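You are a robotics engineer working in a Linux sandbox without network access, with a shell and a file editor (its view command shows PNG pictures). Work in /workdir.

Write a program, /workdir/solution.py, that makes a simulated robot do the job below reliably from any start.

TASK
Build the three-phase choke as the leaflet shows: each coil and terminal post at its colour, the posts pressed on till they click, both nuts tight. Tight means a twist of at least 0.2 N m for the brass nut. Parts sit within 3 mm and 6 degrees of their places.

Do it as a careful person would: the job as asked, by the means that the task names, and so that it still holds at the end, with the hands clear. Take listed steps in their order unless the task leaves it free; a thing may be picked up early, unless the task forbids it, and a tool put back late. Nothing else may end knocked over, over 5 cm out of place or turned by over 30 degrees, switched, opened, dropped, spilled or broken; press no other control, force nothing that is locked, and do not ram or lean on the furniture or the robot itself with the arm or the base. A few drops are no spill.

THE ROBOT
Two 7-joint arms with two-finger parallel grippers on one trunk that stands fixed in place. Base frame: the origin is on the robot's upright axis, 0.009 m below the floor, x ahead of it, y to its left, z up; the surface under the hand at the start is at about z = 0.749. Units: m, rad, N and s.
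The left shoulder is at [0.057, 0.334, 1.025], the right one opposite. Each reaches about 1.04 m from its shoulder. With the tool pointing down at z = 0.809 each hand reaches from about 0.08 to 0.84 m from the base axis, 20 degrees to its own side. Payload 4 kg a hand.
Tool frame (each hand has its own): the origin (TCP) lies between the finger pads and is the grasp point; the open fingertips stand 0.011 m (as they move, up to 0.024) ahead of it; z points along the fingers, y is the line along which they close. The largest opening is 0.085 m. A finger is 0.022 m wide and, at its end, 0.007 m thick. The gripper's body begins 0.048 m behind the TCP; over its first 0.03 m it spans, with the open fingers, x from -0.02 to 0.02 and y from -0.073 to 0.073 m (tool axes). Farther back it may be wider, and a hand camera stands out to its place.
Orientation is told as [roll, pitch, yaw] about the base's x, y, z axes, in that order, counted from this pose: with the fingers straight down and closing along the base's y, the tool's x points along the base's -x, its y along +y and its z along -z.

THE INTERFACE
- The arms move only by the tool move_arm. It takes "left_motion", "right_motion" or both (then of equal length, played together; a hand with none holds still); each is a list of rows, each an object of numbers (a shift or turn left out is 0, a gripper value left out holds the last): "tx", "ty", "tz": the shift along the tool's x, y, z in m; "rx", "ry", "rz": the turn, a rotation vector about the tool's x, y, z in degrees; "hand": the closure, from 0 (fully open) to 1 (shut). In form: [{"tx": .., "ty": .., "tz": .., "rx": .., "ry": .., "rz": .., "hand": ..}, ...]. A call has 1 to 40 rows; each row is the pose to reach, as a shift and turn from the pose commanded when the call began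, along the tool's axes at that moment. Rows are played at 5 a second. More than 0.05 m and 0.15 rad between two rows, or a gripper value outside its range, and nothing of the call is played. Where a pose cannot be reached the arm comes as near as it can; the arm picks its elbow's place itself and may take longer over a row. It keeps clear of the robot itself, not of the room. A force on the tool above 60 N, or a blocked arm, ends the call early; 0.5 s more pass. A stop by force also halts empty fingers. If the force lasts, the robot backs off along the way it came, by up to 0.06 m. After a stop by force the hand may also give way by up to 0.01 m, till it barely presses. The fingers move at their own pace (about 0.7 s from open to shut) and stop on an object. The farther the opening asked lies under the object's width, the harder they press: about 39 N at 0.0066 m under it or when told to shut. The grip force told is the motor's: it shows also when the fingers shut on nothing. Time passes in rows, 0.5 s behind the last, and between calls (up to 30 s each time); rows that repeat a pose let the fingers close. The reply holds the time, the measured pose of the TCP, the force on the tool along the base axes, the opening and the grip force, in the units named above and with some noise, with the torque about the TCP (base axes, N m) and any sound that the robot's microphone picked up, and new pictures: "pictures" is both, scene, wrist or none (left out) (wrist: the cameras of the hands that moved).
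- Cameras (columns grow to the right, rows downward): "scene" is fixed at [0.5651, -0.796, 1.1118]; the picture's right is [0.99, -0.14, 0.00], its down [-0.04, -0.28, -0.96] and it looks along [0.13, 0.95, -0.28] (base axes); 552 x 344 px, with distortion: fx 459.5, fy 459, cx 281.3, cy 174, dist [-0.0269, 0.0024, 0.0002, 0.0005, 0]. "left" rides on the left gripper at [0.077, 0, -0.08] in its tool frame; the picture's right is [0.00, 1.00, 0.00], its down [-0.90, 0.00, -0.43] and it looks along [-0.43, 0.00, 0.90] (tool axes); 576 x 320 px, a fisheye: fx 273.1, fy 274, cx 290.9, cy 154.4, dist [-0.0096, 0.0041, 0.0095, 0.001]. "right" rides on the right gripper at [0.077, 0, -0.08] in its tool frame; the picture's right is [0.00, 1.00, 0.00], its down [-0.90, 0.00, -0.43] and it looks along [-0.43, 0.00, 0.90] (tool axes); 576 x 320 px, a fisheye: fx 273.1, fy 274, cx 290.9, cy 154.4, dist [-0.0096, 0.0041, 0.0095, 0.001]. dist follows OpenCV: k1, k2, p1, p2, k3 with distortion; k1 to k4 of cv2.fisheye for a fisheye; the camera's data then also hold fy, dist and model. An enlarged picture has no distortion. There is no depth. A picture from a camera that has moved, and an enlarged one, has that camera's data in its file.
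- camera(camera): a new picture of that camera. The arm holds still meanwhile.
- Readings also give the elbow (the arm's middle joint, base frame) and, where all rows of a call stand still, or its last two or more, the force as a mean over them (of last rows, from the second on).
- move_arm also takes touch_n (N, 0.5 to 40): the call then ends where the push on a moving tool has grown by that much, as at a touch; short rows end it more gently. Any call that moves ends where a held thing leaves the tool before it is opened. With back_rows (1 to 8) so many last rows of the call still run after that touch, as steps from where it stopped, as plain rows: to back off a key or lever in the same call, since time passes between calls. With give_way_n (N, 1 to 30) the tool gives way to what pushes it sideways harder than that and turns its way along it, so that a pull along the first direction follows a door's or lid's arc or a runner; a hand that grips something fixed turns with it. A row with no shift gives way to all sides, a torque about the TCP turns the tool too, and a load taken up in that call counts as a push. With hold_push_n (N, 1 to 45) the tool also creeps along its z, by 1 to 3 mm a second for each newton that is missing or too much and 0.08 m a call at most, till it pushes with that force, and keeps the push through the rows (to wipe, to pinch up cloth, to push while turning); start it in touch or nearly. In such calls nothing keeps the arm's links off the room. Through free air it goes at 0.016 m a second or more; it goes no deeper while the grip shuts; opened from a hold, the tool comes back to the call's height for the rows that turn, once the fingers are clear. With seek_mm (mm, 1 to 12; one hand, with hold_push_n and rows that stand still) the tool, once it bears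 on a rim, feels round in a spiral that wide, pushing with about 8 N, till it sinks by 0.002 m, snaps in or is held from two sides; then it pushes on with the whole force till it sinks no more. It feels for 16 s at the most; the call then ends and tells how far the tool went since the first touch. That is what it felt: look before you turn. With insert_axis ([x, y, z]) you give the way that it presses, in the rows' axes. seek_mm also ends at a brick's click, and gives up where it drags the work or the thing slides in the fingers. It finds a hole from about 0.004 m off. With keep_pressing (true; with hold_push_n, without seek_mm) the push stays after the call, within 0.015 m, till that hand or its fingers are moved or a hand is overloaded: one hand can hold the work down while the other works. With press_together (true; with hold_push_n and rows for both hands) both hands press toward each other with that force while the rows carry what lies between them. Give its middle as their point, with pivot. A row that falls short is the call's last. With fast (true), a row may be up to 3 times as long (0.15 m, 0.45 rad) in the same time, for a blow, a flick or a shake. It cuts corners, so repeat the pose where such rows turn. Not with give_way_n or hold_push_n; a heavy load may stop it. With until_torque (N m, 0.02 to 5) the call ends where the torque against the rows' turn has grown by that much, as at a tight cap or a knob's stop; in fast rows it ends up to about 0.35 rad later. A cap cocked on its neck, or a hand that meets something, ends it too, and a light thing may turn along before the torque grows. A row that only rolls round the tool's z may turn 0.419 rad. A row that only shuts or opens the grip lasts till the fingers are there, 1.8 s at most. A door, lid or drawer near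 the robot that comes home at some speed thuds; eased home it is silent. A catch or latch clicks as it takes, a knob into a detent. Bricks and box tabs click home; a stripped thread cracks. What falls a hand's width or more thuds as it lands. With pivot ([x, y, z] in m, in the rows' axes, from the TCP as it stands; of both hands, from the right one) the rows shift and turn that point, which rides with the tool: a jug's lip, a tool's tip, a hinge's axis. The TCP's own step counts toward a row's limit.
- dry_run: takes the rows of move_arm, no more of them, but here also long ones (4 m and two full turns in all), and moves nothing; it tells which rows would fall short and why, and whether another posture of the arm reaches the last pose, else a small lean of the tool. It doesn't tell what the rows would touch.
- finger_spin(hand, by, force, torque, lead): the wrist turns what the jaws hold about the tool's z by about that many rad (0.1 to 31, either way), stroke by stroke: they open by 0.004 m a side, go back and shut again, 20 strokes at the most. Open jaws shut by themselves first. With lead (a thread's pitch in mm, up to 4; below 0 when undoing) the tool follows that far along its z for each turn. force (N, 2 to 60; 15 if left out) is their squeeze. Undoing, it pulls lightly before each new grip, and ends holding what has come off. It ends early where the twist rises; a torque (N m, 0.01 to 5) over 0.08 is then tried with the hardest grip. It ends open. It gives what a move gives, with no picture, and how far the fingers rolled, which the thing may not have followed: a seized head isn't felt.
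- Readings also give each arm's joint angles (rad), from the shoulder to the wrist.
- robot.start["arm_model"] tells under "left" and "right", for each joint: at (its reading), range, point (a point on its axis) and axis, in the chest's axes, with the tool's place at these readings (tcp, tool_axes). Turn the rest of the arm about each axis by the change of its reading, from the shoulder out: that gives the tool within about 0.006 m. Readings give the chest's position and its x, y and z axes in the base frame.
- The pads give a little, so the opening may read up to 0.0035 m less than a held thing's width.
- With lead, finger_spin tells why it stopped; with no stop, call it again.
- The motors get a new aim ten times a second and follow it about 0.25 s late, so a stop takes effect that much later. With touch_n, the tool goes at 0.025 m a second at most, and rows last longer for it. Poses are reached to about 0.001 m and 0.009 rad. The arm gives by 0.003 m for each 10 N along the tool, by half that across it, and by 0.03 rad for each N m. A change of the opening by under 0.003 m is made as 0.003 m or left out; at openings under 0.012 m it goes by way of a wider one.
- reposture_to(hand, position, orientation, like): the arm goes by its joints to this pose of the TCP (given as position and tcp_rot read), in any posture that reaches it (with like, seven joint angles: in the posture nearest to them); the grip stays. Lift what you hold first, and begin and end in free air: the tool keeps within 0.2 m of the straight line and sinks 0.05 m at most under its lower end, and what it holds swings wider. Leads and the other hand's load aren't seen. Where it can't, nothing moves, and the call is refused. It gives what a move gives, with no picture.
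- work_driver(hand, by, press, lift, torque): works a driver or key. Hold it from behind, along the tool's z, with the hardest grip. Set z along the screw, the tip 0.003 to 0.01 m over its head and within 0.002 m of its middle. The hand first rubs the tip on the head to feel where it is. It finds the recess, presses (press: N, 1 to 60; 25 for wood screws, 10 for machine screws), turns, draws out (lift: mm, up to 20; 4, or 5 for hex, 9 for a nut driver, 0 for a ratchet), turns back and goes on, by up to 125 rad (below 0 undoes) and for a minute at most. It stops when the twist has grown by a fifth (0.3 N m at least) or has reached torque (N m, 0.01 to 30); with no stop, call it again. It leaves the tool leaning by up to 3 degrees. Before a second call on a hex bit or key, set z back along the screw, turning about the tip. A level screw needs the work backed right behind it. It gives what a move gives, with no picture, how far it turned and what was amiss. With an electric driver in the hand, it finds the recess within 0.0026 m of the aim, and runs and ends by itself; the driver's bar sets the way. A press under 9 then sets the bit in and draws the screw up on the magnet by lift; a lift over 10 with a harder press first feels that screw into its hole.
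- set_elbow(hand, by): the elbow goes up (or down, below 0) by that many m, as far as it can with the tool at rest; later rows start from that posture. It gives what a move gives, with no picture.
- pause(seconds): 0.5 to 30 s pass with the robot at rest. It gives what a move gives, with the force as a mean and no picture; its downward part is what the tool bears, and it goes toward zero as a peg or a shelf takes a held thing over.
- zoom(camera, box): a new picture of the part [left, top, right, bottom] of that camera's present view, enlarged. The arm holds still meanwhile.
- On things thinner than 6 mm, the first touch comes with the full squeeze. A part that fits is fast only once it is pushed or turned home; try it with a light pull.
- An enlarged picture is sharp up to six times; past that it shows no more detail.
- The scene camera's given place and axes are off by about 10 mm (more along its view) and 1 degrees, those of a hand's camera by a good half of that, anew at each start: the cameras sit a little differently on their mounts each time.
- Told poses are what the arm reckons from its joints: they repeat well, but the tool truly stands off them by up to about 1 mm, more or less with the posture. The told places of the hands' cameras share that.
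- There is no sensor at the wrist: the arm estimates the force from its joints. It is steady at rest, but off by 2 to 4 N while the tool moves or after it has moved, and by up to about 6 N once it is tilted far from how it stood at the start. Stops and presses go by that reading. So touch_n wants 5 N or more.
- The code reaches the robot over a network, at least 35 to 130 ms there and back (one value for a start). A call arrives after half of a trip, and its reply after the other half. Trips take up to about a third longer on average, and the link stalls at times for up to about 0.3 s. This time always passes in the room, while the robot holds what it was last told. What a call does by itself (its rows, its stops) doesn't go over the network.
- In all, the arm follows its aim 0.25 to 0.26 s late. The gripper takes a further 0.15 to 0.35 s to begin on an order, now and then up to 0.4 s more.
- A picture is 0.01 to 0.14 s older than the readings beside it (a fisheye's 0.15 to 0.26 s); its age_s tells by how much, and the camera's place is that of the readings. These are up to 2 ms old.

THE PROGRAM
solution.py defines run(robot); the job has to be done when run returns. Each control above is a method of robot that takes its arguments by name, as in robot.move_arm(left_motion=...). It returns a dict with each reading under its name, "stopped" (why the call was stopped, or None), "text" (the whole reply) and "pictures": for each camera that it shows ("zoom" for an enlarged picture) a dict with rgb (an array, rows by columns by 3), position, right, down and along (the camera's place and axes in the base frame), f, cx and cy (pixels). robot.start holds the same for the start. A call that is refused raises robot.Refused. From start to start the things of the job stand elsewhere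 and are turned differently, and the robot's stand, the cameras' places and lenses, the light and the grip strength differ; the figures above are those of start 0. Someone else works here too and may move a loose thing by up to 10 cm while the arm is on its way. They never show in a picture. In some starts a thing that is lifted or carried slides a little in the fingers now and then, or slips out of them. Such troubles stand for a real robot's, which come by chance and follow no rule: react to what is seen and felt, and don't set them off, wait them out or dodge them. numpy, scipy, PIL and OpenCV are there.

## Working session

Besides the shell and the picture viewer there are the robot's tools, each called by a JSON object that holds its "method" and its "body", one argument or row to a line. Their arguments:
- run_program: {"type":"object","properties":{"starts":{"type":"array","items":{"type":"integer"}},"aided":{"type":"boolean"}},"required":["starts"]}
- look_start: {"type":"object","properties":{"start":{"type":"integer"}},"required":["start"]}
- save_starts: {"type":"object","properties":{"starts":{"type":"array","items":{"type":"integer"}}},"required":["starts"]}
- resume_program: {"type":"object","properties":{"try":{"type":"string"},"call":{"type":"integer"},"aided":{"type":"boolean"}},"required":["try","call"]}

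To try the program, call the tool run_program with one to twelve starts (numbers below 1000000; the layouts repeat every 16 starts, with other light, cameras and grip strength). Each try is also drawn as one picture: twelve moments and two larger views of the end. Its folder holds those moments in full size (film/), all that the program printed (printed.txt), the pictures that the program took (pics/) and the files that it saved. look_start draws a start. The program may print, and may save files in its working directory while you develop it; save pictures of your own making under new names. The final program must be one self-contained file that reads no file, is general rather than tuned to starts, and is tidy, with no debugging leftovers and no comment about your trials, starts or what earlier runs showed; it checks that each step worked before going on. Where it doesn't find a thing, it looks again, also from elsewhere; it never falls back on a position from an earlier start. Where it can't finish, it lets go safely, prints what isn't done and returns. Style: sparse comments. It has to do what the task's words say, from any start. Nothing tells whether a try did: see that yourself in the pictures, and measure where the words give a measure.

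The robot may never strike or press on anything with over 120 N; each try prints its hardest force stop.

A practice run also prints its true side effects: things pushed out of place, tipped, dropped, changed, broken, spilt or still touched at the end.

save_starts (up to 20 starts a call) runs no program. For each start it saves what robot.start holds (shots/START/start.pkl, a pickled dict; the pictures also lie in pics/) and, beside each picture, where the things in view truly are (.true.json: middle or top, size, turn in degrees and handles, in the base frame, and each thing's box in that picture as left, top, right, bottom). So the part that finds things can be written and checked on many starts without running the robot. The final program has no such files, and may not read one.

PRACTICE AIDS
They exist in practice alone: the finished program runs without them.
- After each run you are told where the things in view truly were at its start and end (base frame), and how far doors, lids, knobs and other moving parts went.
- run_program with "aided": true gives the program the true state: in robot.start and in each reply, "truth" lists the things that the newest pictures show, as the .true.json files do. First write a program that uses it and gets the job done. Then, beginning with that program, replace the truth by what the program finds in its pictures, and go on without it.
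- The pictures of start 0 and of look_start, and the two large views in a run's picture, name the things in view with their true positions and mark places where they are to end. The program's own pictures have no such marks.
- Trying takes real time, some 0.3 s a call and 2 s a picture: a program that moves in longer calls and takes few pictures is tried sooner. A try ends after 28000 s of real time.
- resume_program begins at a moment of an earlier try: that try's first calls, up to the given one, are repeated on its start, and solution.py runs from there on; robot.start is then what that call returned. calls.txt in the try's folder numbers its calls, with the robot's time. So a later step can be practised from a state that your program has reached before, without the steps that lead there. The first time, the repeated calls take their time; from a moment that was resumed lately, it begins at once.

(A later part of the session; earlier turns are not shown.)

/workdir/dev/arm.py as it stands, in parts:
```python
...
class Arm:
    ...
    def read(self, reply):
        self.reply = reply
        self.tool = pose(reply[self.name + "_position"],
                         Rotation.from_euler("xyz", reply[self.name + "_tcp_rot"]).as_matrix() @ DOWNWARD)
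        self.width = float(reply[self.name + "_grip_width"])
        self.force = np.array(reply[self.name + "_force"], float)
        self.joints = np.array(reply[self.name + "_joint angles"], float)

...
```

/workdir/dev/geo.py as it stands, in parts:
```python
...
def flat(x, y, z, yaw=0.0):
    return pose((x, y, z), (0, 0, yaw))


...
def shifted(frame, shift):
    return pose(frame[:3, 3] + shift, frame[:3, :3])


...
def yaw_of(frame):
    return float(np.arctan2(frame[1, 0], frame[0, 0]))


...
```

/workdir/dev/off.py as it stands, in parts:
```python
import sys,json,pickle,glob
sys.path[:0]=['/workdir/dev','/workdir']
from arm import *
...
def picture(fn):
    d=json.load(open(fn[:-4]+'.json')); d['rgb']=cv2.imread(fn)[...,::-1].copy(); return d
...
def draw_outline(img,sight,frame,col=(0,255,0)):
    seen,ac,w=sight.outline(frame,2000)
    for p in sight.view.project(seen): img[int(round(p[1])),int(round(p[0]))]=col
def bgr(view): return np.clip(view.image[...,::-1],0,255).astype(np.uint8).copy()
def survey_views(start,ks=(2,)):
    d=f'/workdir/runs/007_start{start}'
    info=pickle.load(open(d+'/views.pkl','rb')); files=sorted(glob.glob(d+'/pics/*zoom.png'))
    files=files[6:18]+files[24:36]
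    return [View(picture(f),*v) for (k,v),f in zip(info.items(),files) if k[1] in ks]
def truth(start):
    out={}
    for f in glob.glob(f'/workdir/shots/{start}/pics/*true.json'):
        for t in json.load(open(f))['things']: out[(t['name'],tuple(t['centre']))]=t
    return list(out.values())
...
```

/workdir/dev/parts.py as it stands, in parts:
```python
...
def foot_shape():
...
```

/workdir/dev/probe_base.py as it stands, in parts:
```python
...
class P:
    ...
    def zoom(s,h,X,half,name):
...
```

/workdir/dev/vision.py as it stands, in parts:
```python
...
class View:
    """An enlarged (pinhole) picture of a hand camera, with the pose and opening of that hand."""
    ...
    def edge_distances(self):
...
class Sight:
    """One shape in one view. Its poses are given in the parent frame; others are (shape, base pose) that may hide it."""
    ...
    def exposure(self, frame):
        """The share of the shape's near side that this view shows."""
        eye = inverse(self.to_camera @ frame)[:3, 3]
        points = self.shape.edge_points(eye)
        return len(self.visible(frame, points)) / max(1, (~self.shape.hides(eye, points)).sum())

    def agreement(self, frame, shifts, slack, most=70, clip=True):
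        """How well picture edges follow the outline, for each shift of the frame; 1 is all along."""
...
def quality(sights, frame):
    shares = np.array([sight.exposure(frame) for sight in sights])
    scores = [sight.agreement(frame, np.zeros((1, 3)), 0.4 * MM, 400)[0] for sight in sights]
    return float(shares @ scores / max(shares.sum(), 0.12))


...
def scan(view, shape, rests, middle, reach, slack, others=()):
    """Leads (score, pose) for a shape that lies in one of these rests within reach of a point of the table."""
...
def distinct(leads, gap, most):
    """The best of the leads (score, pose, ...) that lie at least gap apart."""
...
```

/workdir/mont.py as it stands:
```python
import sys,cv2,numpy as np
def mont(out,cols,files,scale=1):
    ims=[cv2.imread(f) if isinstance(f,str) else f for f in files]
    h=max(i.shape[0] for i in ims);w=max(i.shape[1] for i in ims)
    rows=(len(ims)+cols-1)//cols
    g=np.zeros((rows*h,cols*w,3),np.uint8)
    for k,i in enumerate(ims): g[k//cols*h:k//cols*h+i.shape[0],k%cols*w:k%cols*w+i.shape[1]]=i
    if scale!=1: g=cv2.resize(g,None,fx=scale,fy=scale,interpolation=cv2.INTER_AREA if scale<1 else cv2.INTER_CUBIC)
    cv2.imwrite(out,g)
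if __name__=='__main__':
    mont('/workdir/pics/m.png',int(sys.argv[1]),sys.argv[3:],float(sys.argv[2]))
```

{"method": "run_program", "body": {
  "starts": [0,1,2,3,5,7,10,13],
  "aided": true
}}

```text
start 0: the program ran to its end; ended at 41 s after 30 calls; force stops 0; side effects: none; picture: runs/008_start0/film.png
truly, at the start (base frame, m): choke foot middle [0.75, 0.01, 0.812], turned -74.0 degrees; lamination pack middle [0.743, 0.278, 0.795], turned -85.0 degrees; lamination pack middle [0.787, 0.282, 0.795], turned -85.0 degrees; lamination pack middle [0.831, 0.286, 0.795], turned -85.0 degrees; red coil middle [0.701, -0.273, 0.777], turned -78.0 degrees; yellow coil middle [0.742, -0.142, 0.777], turned -57.0 degrees; blue coil middle [0.777, -0.262, 0.777], turned -89.0 degrees; yoke pack middle [0.925, -0.126, 0.759], turned -78.0 degrees; clamp bar middle [0.64, -0.011, 0.76], turned -95.0 degrees; insulating sleeve middle [0.845, 0.038, 0.804], turned -51.0 degrees; insulating sleeve middle [0.878, -0.002, 0.804], turned -51.0 degrees; red terminal post middle [0.652, 0.132, 0.764], turned -82.0 degrees; yellow terminal post middle [0.588, 0.154, 0.764], turned -83.0 degrees; blue terminal post middle [0.638, 0.17, 0.764], turned -96.0 degrees; brass nut middle [0.692, 0.165, 0.757], turned -80.0 degrees; brass nut middle [0.687, 0.223, 0.757], turned -47.0 degrees
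truly, at the end (base frame, m): choke foot middle [0.75, 0.01, 0.812], turned -74.0 degrees; lamination pack middle [0.743, 0.278, 0.795], turned -85.0 degrees; lamination pack middle [0.787, 0.282, 0.795], turned -85.0 degrees; lamination pack middle [0.831, 0.286, 0.795], turned -85.0 degrees; red coil middle [0.701, -0.273, 0.777], turned -78.0 degrees; yellow coil middle [0.742, -0.142, 0.777], turned -57.0 degrees; blue coil middle [0.777, -0.262, 0.777], turned -89.0 degrees; yoke pack middle [0.925, -0.126, 0.759], turned -78.0 degrees; clamp bar middle [0.64, -0.011, 0.76], turned -95.0 degrees; insulating sleeve middle [0.845, 0.038, 0.804], turned -51.0 degrees; insulating sleeve middle [0.878, -0.002, 0.804], turned -51.0 degrees; red terminal post middle [0.652, 0.132, 0.764], turned -82.0 degrees; yellow terminal post middle [0.588, 0.154, 0.764], turned -83.0 degrees; blue terminal post middle [0.638, 0.17, 0.764], turned -96.0 degrees; brass nut middle [0.692, 0.165, 0.757], turned -80.0 degrees; brass nut middle [0.687, 0.223, 0.757], turned -47.0 degrees

start 1: the program ran to its end; ended at 41 s after 30 calls; force stops 0; side effects: none; picture: runs/008_start1/film.png
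truly, at the start (base frame, m): choke foot middle [0.687, -0.032, 0.799], turned -88.0 degrees; lamination pack middle [0.672, 0.216, 0.782], turned -78.0 degrees; lamination pack middle [0.715, 0.225, 0.782], turned -78.0 degrees; lamination pack middle [0.758, 0.235, 0.782], turned -78.0 degrees; red coil middle [0.567, -0.276, 0.764], turned -99.0 degrees; yellow coil middle [0.611, -0.189, 0.764], turned -95.0 degrees; blue coil middle [0.709, -0.268, 0.764], turned -92.0 degrees; yoke pack middle [0.789, -0.231, 0.746], turned -82.0 degrees; clamp bar middle [0.582, -0.009, 0.747], turned -72.0 degrees; insulating sleeve middle [0.802, 0.067, 0.791], turned -85.0 degrees; insulating sleeve middle [0.807, 0.015, 0.791], turned -85.0 degrees; red terminal post middle [0.479, 0.103, 0.751], turned -53.0 degrees; yellow terminal post middle [0.595, 0.192, 0.751], turned -68.0 degrees; blue terminal post middle [0.419, 0.106, 0.751], turned -101.0 degrees; brass nut middle [0.601, 0.133, 0.744], turned -84.0 degrees; brass nut middle [0.493, 0.189, 0.744], turned -111.0 degrees
truly, at the end (base frame, m): choke foot middle [0.687, -0.032, 0.799], turned -88.0 degrees; lamination pack middle [0.672, 0.216, 0.782], turned -78.0 degrees; lamination pack middle [0.715, 0.225, 0.782], turned -78.0 degrees; lamination pack middle [0.758, 0.235, 0.782], turned -78.0 degrees; red coil middle [0.567, -0.276, 0.764], turned -99.0 degrees; yellow coil middle [0.611, -0.189, 0.764], turned -95.0 degrees; blue coil middle [0.709, -0.268, 0.764], turned -92.0 degrees; yoke pack middle [0.789, -0.231, 0.746], turned -82.0 degrees; clamp bar middle [0.582, -0.009, 0.747], turned -72.0 degrees; insulating sleeve middle [0.802, 0.067, 0.791], turned -85.0 degrees; insulating sleeve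 middle [0.807, 0.015, 0.791], turned -85.0 degrees; red terminal post middle [0.479, 0.103, 0.751], turned -53.0 degrees; yellow terminal post middle [0.595, 0.192, 0.751], turned -68.0 degrees; blue terminal post middle [0.419, 0.106, 0.751], turned -101.0 degrees; brass nut middle [0.601, 0.133, 0.744], turned -84.0 degrees; brass nut middle [0.493, 0.189, 0.744], turned -111.0 degrees

start 2: the program ran to its end; ended at 41 s after 30 calls; force stops 0; side effects: none; picture: runs/008_start2/film.png
truly, at the start (base frame, m): choke foot middle [0.591, -0.009, 0.804], turned -90.0 degrees; lamination pack middle [0.679, 0.197, 0.787], turned -91.0 degrees; lamination pack middle [0.723, 0.197, 0.787], turned -91.0 degrees; lamination pack middle [0.767, 0.196, 0.787], turned -91.0 degrees; red coil middle [0.419, -0.152, 0.769], turned -99.0 degrees; yellow coil middle [0.547, -0.165, 0.769], turned -65.0 degrees; blue coil middle [0.641, -0.191, 0.769], turned -78.0 degrees; yoke pack middle [0.724, -0.208, 0.751], turned -101.0 degrees; clamp bar middle [0.487, 0.008, 0.752], turned -90.0 degrees; insulating sleeve middle [0.685, 0.023, 0.796], turned -65.0 degrees; insulating sleeve middle [0.707, -0.024, 0.796], turned -65.0 degrees; red terminal post middle [0.62, 0.125, 0.756], turned -98.0 degrees; yellow terminal post middle [0.528, 0.199, 0.756], turned -92.0 degrees; blue terminal post middle [0.428, 0.204, 0.756], turned -58.0 degrees; brass nut middle [0.608, 0.173, 0.749], turned -60.0 degrees; brass nut middle [0.479, 0.152, 0.749], turned -123.0 degrees
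truly, at the end (base frame, m): choke foot middle [0.591, -0.009, 0.804], turned -90.0 degrees; lamination pack middle [0.679, 0.197, 0.787], turned -91.0 degrees; lamination pack middle [0.723, 0.197, 0.787], turned -91.0 degrees; lamination pack middle [0.767, 0.196, 0.787], turned -91.0 degrees; red coil middle [0.419, -0.152, 0.769], turned -99.0 degrees; yellow coil middle [0.547, -0.165, 0.769], turned -65.0 degrees; blue coil middle [0.641, -0.191, 0.769], turned -78.0 degrees; yoke pack middle [0.724, -0.208, 0.751], turned -101.0 degrees; clamp bar middle [0.487, 0.008, 0.752], turned -90.0 degrees; insulating sleeve middle [0.685, 0.023, 0.796], turned -65.0 degrees; insulating sleeve middle [0.707, -0.024, 0.796], turned -65.0 degrees; red terminal post middle [0.62, 0.125, 0.756], turned -98.0 degrees; yellow terminal post middle [0.528, 0.199, 0.756], turned -92.0 degrees; blue terminal post middle [0.428, 0.204, 0.756], turned -58.0 degrees; brass nut middle [0.608, 0.173, 0.749], turned -60.0 degrees; brass nut middle [0.479, 0.152, 0.749], turned -123.0 degrees

start 3: the program ran to its end; ended at 40 s after 30 calls; force stops 0; side effects: none; picture: runs/008_start3/film.png
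truly, at the start (base frame, m): choke foot middle [0.649, -0.009, 0.798], turned -80.0 degrees; lamination pack middle [0.677, 0.228, 0.781], turned -90.0 degrees; lamination pack middle [0.721, 0.228, 0.781], turned -90.0 degrees; lamination pack middle [0.765, 0.228, 0.781], turned -90.0 degrees; red coil middle [0.453, -0.183, 0.763], turned -68.0 degrees; yellow coil middle [0.449, -0.102, 0.763], turned -84.0 degrees; blue coil middle [0.582, -0.188, 0.763], turned -93.0 degrees; yoke pack middle [0.767, -0.253, 0.745], turned -92.0 degrees; clamp bar middle [0.548, -0.047, 0.746], turned -83.0 degrees; insulating sleeve middle [0.761, 0.01, 0.79], turned -95.0 degrees; insulating sleeve middle [0.756, -0.042, 0.79], turned -95.0 degrees; red terminal post middle [0.463, 0.039, 0.75], turned -96.0 degrees; yellow terminal post middle [0.561, 0.097, 0.75], turned -79.0 degrees; blue terminal post middle [0.481, 0.116, 0.75], turned -108.0 degrees; brass nut middle [0.621, 0.124, 0.743], turned -82.0 degrees; brass nut middle [0.584, 0.195, 0.743], turned -92.0 degrees
truly, at the end (base frame, m): choke foot middle [0.649, -0.009, 0.798], turned -80.0 degrees; lamination pack middle [0.677, 0.228, 0.781], turned -90.0 degrees; lamination pack middle [0.721, 0.228, 0.781], turned -90.0 degrees; lamination pack middle [0.765, 0.228, 0.781], turned -90.0 degrees; red coil middle [0.453, -0.183, 0.763], turned -68.0 degrees; yellow coil middle [0.449, -0.102, 0.763], turned -84.0 degrees; blue coil middle [0.582, -0.188, 0.763], turned -93.0 degrees; yoke pack middle [0.767, -0.253, 0.745], turned -92.0 degrees; clamp bar middle [0.548, -0.047, 0.746], turned -83.0 degrees; insulating sleeve middle [0.761, 0.01, 0.79], turned -95.0 degrees; insulating sleeve middle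 [0.756, -0.042, 0.79], turned -95.0 degrees; red terminal post middle [0.463, 0.039, 0.75], turned -96.0 degrees; yellow terminal post middle [0.561, 0.097, 0.75], turned -79.0 degrees; blue terminal post middle [0.481, 0.116, 0.75], turned -108.0 degrees; brass nut middle [0.621, 0.124, 0.743], turned -82.0 degrees; brass nut middle [0.584, 0.195, 0.743], turned -92.0 degrees

start 5: the program ran to its end; ended at 38 s after 30 calls; force stops 0; side effects: none; picture: runs/008_start5/film.png
truly, at the start (base frame, m): choke foot middle [0.626, -0.058, 0.797], turned -108.0 degrees; lamination pack middle [0.687, 0.167, 0.78], turned -107.0 degrees; lamination pack middle [0.729, 0.154, 0.78], turned -107.0 degrees; lamination pack middle [0.771, 0.141, 0.78], turned -107.0 degrees; red coil middle [0.512, -0.319, 0.762], turned -98.0 degrees; yellow coil middle [0.47, -0.196, 0.762], turned -71.0 degrees; blue coil middle [0.555, -0.223, 0.762], turned -64.0 degrees; yoke pack middle [0.701, -0.313, 0.744], turned -86.0 degrees; clamp bar middle [0.52, -0.052, 0.745], turned -99.0 degrees; insulating sleeve middle [0.737, -0.032, 0.789], turned -103.0 degrees; insulating sleeve middle [0.726, -0.083, 0.789], turned -103.0 degrees; red terminal post middle [0.499, 0.084, 0.749], turned -118.0 degrees; yellow terminal post middle [0.564, 0.137, 0.749], turned -122.0 degrees; blue terminal post middle [0.404, 0.076, 0.749], turned -121.0 degrees; brass nut middle [0.622, 0.135, 0.742], turned -97.0 degrees; brass nut middle [0.603, 0.2, 0.742], turned -105.0 degrees
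truly, at the end (base frame, m): choke foot middle [0.626, -0.058, 0.797], turned -108.0 degrees; lamination pack middle [0.687, 0.167, 0.78], turned -107.0 degrees; lamination pack middle [0.729, 0.154, 0.78], turned -107.0 degrees; lamination pack middle [0.771, 0.141, 0.78], turned -107.0 degrees; red coil middle [0.512, -0.319, 0.762], turned -98.0 degrees; yellow coil middle [0.47, -0.196, 0.762], turned -71.0 degrees; blue coil middle [0.555, -0.223, 0.762], turned -64.0 degrees; yoke pack middle [0.701, -0.313, 0.744], turned -86.0 degrees; clamp bar middle [0.52, -0.052, 0.745], turned -99.0 degrees; insulating sleeve middle [0.737, -0.032, 0.789], turned -103.0 degrees; insulating sleeve middle [0.726, -0.083, 0.789], turned -103.0 degrees; red terminal post middle [0.499, 0.084, 0.749], turned -118.0 degrees; yellow terminal post middle [0.564, 0.137, 0.749], turned -122.0 degrees; blue terminal post middle [0.404, 0.076, 0.749], turned -121.0 degrees; brass nut middle [0.622, 0.135, 0.742], turned -97.0 degrees; brass nut middle [0.603, 0.2, 0.742], turned -105.0 degrees

start 7: the program ran to its end; ended at 40 s after 30 calls; force stops 0; side effects: none; picture: runs/008_start7/film.png
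truly, at the start (base frame, m): choke foot middle [0.606, -0.002, 0.805], turned -91.0 degrees; lamination pack middle [0.654, 0.185, 0.788], turned -77.0 degrees; lamination pack middle [0.697, 0.195, 0.788], turned -77.0 degrees; lamination pack middle [0.739, 0.205, 0.788], turned -77.0 degrees; red coil middle [0.522, -0.235, 0.77], turned -84.0 degrees; yellow coil middle [0.64, -0.149, 0.77], turned -97.0 degrees; blue coil middle [0.625, -0.277, 0.77], turned -72.0 degrees; yoke pack middle [0.713, -0.205, 0.752], turned -85.0 degrees; clamp bar middle [0.471, -0.017, 0.753], turned -89.0 degrees; insulating sleeve middle [0.713, 0.021, 0.797], turned -77.0 degrees; insulating sleeve middle [0.725, -0.03, 0.797], turned -77.0 degrees; red terminal post middle [0.497, 0.148, 0.757], turned -75.0 degrees; yellow terminal post middle [0.529, 0.092, 0.757], turned -59.0 degrees; blue terminal post middle [0.394, 0.228, 0.757], turned -58.0 degrees; brass nut middle [0.579, 0.136, 0.75], turned -56.0 degrees; brass nut middle [0.576, 0.213, 0.75], turned -67.0 degrees
truly, at the end (base frame, m): choke foot middle [0.606, -0.002, 0.805], turned -91.0 degrees; lamination pack middle [0.654, 0.185, 0.788], turned -77.0 degrees; lamination pack middle [0.697, 0.195, 0.788], turned -77.0 degrees; lamination pack middle [0.739, 0.205, 0.788], turned -77.0 degrees; red coil middle [0.522, -0.235, 0.77], turned -84.0 degrees; yellow coil middle [0.64, -0.149, 0.77], turned -97.0 degrees; blue coil middle [0.625, -0.277, 0.77], turned -72.0 degrees; yoke pack middle [0.713, -0.205, 0.752], turned -85.0 degrees; clamp bar middle [0.471, -0.017, 0.753], turned -89.0 degrees; insulating sleeve middle [0.713, 0.021, 0.797], turned -77.0 degrees; insulating sleeve middle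 [0.725, -0.03, 0.797], turned -77.0 degrees; red terminal post middle [0.497, 0.148, 0.757], turned -75.0 degrees; yellow terminal post middle [0.529, 0.092, 0.757], turned -59.0 degrees; blue terminal post middle [0.394, 0.228, 0.757], turned -58.0 degrees; brass nut middle [0.579, 0.136, 0.75], turned -56.0 degrees; brass nut middle [0.576, 0.213, 0.75], turned -67.0 degrees

start 10: the program ran to its end; ended at 39 s after 30 calls; force stops 0; side effects: none; picture: runs/008_start10/film.png
truly, at the start (base frame, m): choke foot middle [0.652, 0.034, 0.794], turned -94.0 degrees; lamination pack middle [0.667, 0.275, 0.777], turned -71.0 degrees; lamination pack middle [0.709, 0.289, 0.777], turned -71.0 degrees; lamination pack middle [0.751, 0.303, 0.777], turned -71.0 degrees; red coil middle [0.49, -0.108, 0.759], turned -93.0 degrees; yellow coil middle [0.594, -0.143, 0.759], turned -105.0 degrees; blue coil middle [0.661, -0.246, 0.759], turned -52.0 degrees; yoke pack middle [0.796, -0.119, 0.741], turned -56.0 degrees; clamp bar middle [0.552, 0.014, 0.742], turned -82.0 degrees; insulating sleeve middle [0.768, 0.077, 0.786], turned -104.0 degrees; insulating sleeve middle [0.755, 0.027, 0.786], turned -104.0 degrees; red terminal post middle [0.475, 0.062, 0.746], turned -91.0 degrees; yellow terminal post middle [0.434, 0.112, 0.746], turned -64.0 degrees; blue terminal post middle [0.413, 0.235, 0.746], turned -107.0 degrees; brass nut middle [0.576, 0.198, 0.739], turned -87.0 degrees; brass nut middle [0.572, 0.286, 0.739], turned -65.0 degrees
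truly, at the end (base frame, m): choke foot middle [0.652, 0.034, 0.794], turned -94.0 degrees; lamination pack middle [0.667, 0.275, 0.777], turned -71.0 degrees; lamination pack middle [0.709, 0.289, 0.777], turned -71.0 degrees; lamination pack middle [0.751, 0.303, 0.777], turned -71.0 degrees; red coil middle [0.49, -0.108, 0.759], turned -93.0 degrees; yellow coil middle [0.594, -0.143, 0.759], turned -105.0 degrees; blue coil middle [0.661, -0.246, 0.759], turned -52.0 degrees; yoke pack middle [0.796, -0.119, 0.741], turned -56.0 degrees; clamp bar middle [0.552, 0.014, 0.742], turned -82.0 degrees; insulating sleeve middle [0.768, 0.077, 0.786], turned -104.0 degrees; insulating sleeve middle [0.755, 0.027, 0.786], turned -104.0 degrees; red terminal post middle [0.475, 0.062, 0.746], turned -91.0 degrees; yellow terminal post middle [0.434, 0.112, 0.746], turned -64.0 degrees; blue terminal post middle [0.413, 0.235, 0.746], turned -107.0 degrees; brass nut middle [0.576, 0.198, 0.739], turned -87.0 degrees; brass nut middle [0.572, 0.286, 0.739], turned -65.0 degrees

start 13: the program ran to its end; ended at 39 s after 30 calls; force stops 0; side effects: none; picture: runs/008_start13/film.png
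truly, at the start (base frame, m): choke foot middle [0.687, 0.082, 0.802], turned -79.0 degrees; lamination pack middle [0.68, 0.326, 0.785], turned -96.0 degrees; lamination pack middle [0.724, 0.322, 0.785], turned -96.0 degrees; lamination pack middle [0.768, 0.318, 0.785], turned -96.0 degrees; red coil middle [0.541, -0.139, 0.767], turned -90.0 degrees; yellow coil middle [0.543, -0.058, 0.767], turned -63.0 degrees; blue coil middle [0.769, -0.203, 0.767], turned -78.0 degrees; yoke pack middle [0.853, -0.124, 0.749], turned -90.0 degrees; clamp bar middle [0.607, 0.023, 0.749], turned -75.0 degrees; insulating sleeve middle [0.807, 0.134, 0.794], turned -105.0 degrees; insulating sleeve middle [0.794, 0.084, 0.794], turned -105.0 degrees; red terminal post middle [0.487, 0.068, 0.754], turned -89.0 degrees; yellow terminal post middle [0.455, 0.107, 0.754], turned -57.0 degrees; blue terminal post middle [0.519, 0.236, 0.754], turned -65.0 degrees; brass nut middle [0.633, 0.205, 0.747], turned -70.0 degrees; brass nut middle [0.601, 0.266, 0.747], turned -99.0 degrees
truly, at the end (base frame, m): choke foot middle [0.687, 0.082, 0.802], turned -79.0 degrees; lamination pack middle [0.68, 0.326, 0.785], turned -96.0 degrees; lamination pack middle [0.724, 0.322, 0.785], turned -96.0 degrees; lamination pack middle [0.768, 0.318, 0.785], turned -96.0 degrees; red coil middle [0.541, -0.139, 0.767], turned -90.0 degrees; yellow coil middle [0.543, -0.058, 0.767], turned -63.0 degrees; blue coil middle [0.769, -0.203, 0.767], turned -78.0 degrees; yoke pack middle [0.853, -0.124, 0.749], turned -90.0 degrees; clamp bar middle [0.607, 0.023, 0.749], turned -75.0 degrees; insulating sleeve middle [0.807, 0.134, 0.794], turned -105.0 degrees; insulating sleeve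 middle [0.794, 0.084, 0.794], turned -105.0 degrees; red terminal post middle [0.487, 0.068, 0.754], turned -89.0 degrees; yellow terminal post middle [0.455, 0.107, 0.754], turned -57.0 degrees; blue terminal post middle [0.519, 0.236, 0.754], turned -65.0 degrees; brass nut middle [0.633, 0.205, 0.747], turned -70.0 degrees; brass nut middle [0.601, 0.266, 0.747], turned -99.0 degrees
```

```bash
cd /workdir && python3 - <<'E'
s=open('dev/off.py').read()
a=s.index('def survey_views'); b=s.index('def truth')
s=s[:a]+'''def survey_views(start):
    d=f'/workdir/runs/008_start{start}'
    info=pickle.load(open(d+'/views.pkl','rb')); files=sorted(glob.glob(d+'/pics/*zoom.png'))
    files=files[3:7]+files[10:14]
    return [View(picture(f),*v) for (k,v),f in zip(info.items(),files)]
'''+s[b:]
open('dev/off.py','w').write(s)
E
cat runs/008_start0/log.txt | cut -c1-150
OMP_NUM_THREADS=1 python3 /tmp/s1.py 0 1 2 3 > /tmp/a.txt & OMP_NUM_THREADS=1 python3 /tmp/s1.py 5 7 10 13 > /tmp/b.txt; wait; cat /tmp/a.txt /tmp/b.txt; f=($(ls runs/008_start0/pics/*zoom.png)); python3 mont.py 4 .7 ${f[@]:3:4} ${f[@]:10:4}
```

```text
[-0.492  0.415 -1.084  1.422  0.365  1.522  2.665] 0.0 [0.46 0.24 1.09] (np.float64(-0.10000470803812922), array([-3.63535279e-04,  6.66858844e-04, -1
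[-0.106  0.838 -0.864  0.672  0.663  1.658  2.81 ] 0.2880339499210801 [0.69 0.24 1.08] (np.float64(-0.06140977112044421), array([-1.00874958e-02, -1.4
[ 0.293  0.869 -0.846  0.616  0.733  1.634  2.627] 0.13906658149895723 [0.65 0.02 1.07] (np.float64(-0.2239900907790373), array([-4.55642045e-02, -1.9
[ 0.23   0.654 -0.981  1.045  0.536  1.676  2.428] 0.0 [0.46 0.01 1.09] (np.float64(-0.3218516203611217), array([-4.10724491e-04,  1.64915339e-04, -2.
[-0.515  0.405 -1.075  1.459  0.36   1.485  2.684] 0.0 [ 0.46 -0.25  1.08] (np.float64(0.09882211912207373), array([-1.49578190e-03, -1.26242372e-03, 
[-0.129  0.827 -0.857  0.719  0.653  1.623  2.805] 0.2540028679265518 [ 0.69 -0.25  1.07] (np.float64(0.06300657011075961), array([ 9.51328798e-03, -1
[ 0.367  0.962 -0.801  0.365  0.738  1.768  2.742] 0.506109084113464 [ 0.66 -0.02  1.07] (np.float64(0.22368685979849756), array([ 3.42106984e-02, -1.
[ 0.208  0.644 -0.97   1.089  0.524  1.642  2.435] 0.0 [ 0.46 -0.02  1.08] (np.float64(0.3218597449981835), array([ 4.63335024e-05, -1.38941859e-05,  
start 0
start 5
 foot 7.1+1.4s  | 0.67/0.69 n6 [0 0 0] h0.1 s0.46 | 0.44/0.59 n5 XX[ 0.63 -0.04] h1.1 s0.02
 bar 5.1+0.5s  | 0.79/0.89 n3 [ 1  0 -4] h-2.4 s0.35 | 0.48/0.65 n4 XX[ 0.53 -0.02] h0.8 s0.55
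 pack 3.4+0.4s  | 0.56/0.70 n5 [-2  1  2] h0.7 s0.28 | 0.48/0.71 n4 [-2  0 -1] h0.6 s0.24 | 0.48/0.68 n3 [-1  0  0] h0.6 s0.21 | 0.43/0.62 n2 XX[0.75 0.22] h0.6 s0.31
 yoke 1.4+0.3s  | 0.86/0.79 n2 [ 0  0 -2] h0.7 s0.11 | 0.50/0.79 n7 XX[ 0.63 -0.06] h0.9 s0.02
 coil 2.2+0.4s  | 0.84/0.86 n1 [-1  0  1] h0.3 s0.44 | 0.79/0.81 n2 [ 0 -1 -2] h-2.3 s0.13 | 0.73/0.86 n3 [ 0 -1 -2] h0.7 s0.64 | 0.58/0.61 n1 XX[ 0.53 -0.32] h0.6 s0.17
 sleeve 0.5+0.2s  | 0.71/0.77 n2 [ 2  0 -4] h0.2 s0.62 | 0.65/0.81 n4 [0 0 1] h0.2 s0.60 | 0.40/0.66 n1 XX[0.78 0.4 ] h0.6 s0.31
 nut 0.2+0.3s  | 0.74/0.94 n5 [-1  0  1] h0.8 s0.50 | 0.71/0.94 n6 [-2  1  1] h0.8 s0.53 | 0.66/0.85 n3 XX[ 0.52 -0.05] h0.8 s0.56
 post 0.2+0.3s  | 0.70/0.90 n3 [ 0  2 -1] h-2.8 s0.11 | 0.66/0.91 n3 [ 1  0 -3] h0.2 s0.44 | 0.64/0.71 n1 XX[0.59 0.4 ] h0.6 s0.65 | 0.63/0.87 n3 [1 0 0] h0.8 s0.50
start 7Traceback (most recent call last):
  File "/tmp/s1.py", line 25, in <module>
    if kind=='foot': z=fits[0][1][2,3]
                       ~~~~^^^
IndexError: list index out of range
Traceback (most recent call last):
  File "/tmp/s1.py", line 25, in <module>
    if kind=='foot': z=fits[0][1][2,3]
                       ~~~~^^^
IndexError: list index out of range
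```

View /workdir/pics/m.png

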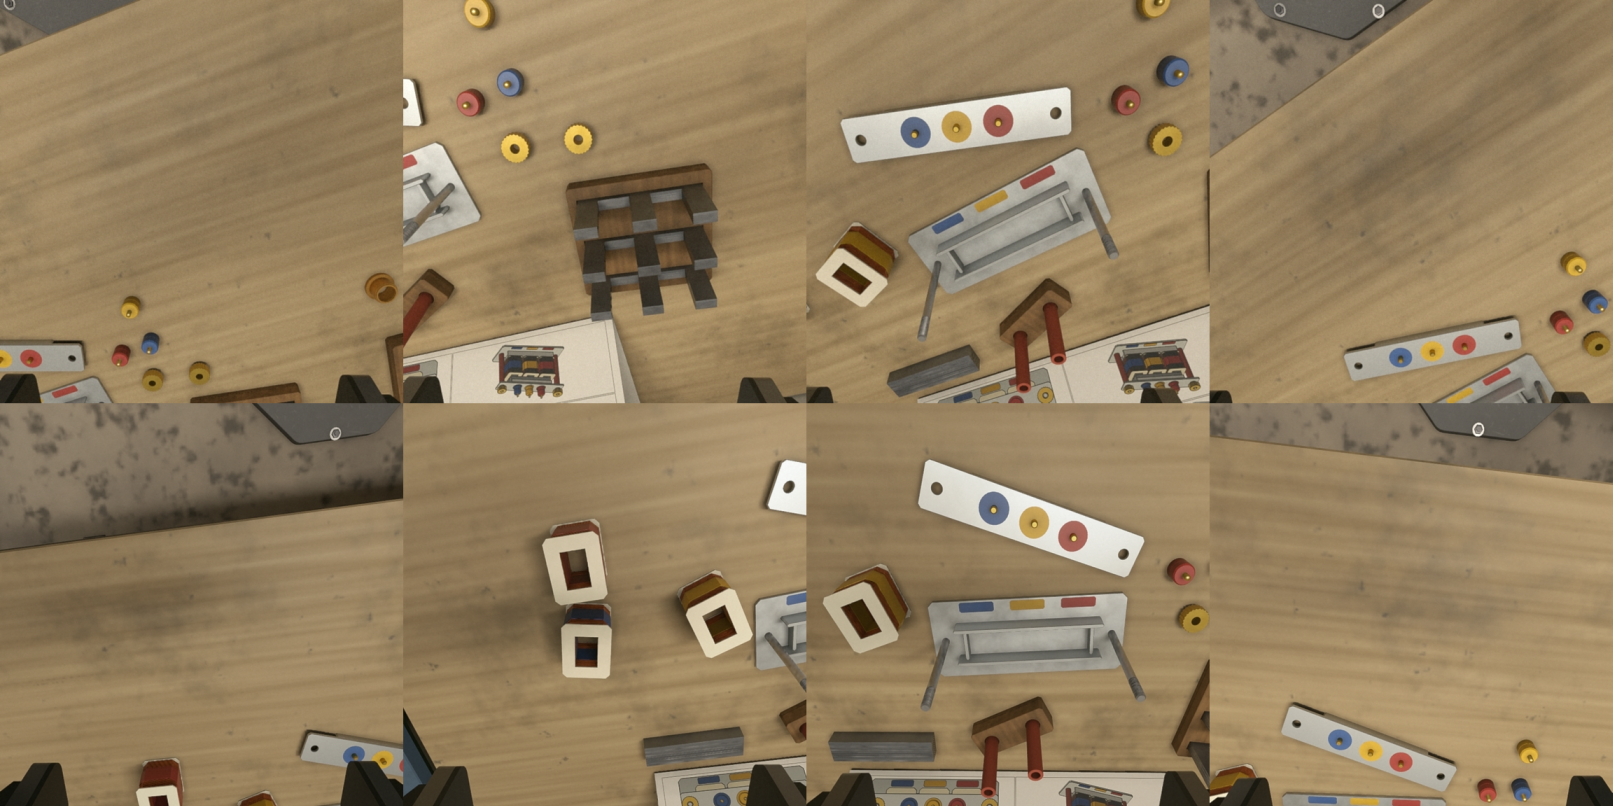

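```bash
cd /workdir && cat > /tmp/d.py <<'E'
import sys,time; sys.path.insert(0,'/workdir/dev')
from off import *
views=survey_views(0); sh=foot_shape(); F=flat(.75,.01,.749,np.radians(-74)); ims=[]
for v in views[2],views[6]:
    s=Sight(v,sh); print(v.noise,s.exposure(F),s.agreement(F,np.zeros((1,3)),.004,60,False),s.agreement(shifted(F,[0,0,-.009]),np.zeros((1,3)),.004,60,False),quality([s],F))
    im=bgr(v); im[np.min(v.edge_distances(),0)==0]=(255,0,255); draw_outline(im,s,F); ims.append(im)
    L=scan(v,sh,[flat(0,0,0,a*np.pi/38) for a in range(38)],np.array([.65,0,.74]),(.35,.45),.004)
    for q,f in distinct(L,.008,4): print(q,f[:3,3],yaw_of(f))
for v in views:
    L=scan(v,sh,[flat(0,0,0,a*np.pi/38) for a in range(38)],np.array([.65,0,.74]),(.35,.45),.004)
    print([(round(q,2),np.round(f[:2,3],2)) for q,f in distinct(L,.008,2)])
mont('pics/m.png',2,ims,1.3)
E
python3 /tmp/d.py
```

```text
1.2953851222991943 0.0 [0.75998383] [0.70822614] 0.0
0.6810064218860121 [0.7556 0.0056 0.74  ] 1.8188167994467221
0.612800907566356 [0.7444 0.0112 0.74  ] 1.8188167994467221
0.5331850902828587 [0.75   0.0224 0.74  ] 1.8188167994467221
0.4880244824546015 [0.7444 0.     0.74  ] 2.066837272098548
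1.0014703273773193 0.0 [0.78437992] [0.66859544] 0.0
0.71391312262962 [0.7556 0.0112 0.74  ] 1.8188167994467221
0.5357763369991049 [0.75 0.   0.74] 1.9014902903306643
0.5276429172814935 [0.7612 0.     0.74  ] 1.8188167994467221
0.5045657710058453 [0.75  0.028 0.74 ] 1.7361433085627804
[(np.float64(0.41), array([0.64, 0.09])), (np.float64(0.39), array([0.66, 0.09]))]
[(np.float64(0.53), array([0.83, 0.26])), (np.float64(0.5), array([0.82, 0.32]))]
[(np.float64(0.68), array([0.76, 0.01])), (np.float64(0.61), array([0.74, 0.01]))]
[(np.float64(0.46), array([0.63, 0.01])), (np.float64(0.45), array([0.68, 0.01]))]
[(np.float64(0.55), array([ 0.36, -0.21])), (np.float64(0.53), array([ 0.38, -0.33]))]
[(np.float64(0.45), array([ 0.9 , -0.11])), (np.float64(0.45), array([ 0.94, -0.08]))]
[(np.float64(0.71), array([0.76, 0.01])), (np.float64(0.54), array([0.75, 0.  ]))]
[(np.float64(0.44), array([ 0.69, -0.04])), (np.float64(0.44), array([ 0.63, -0.02]))]
```

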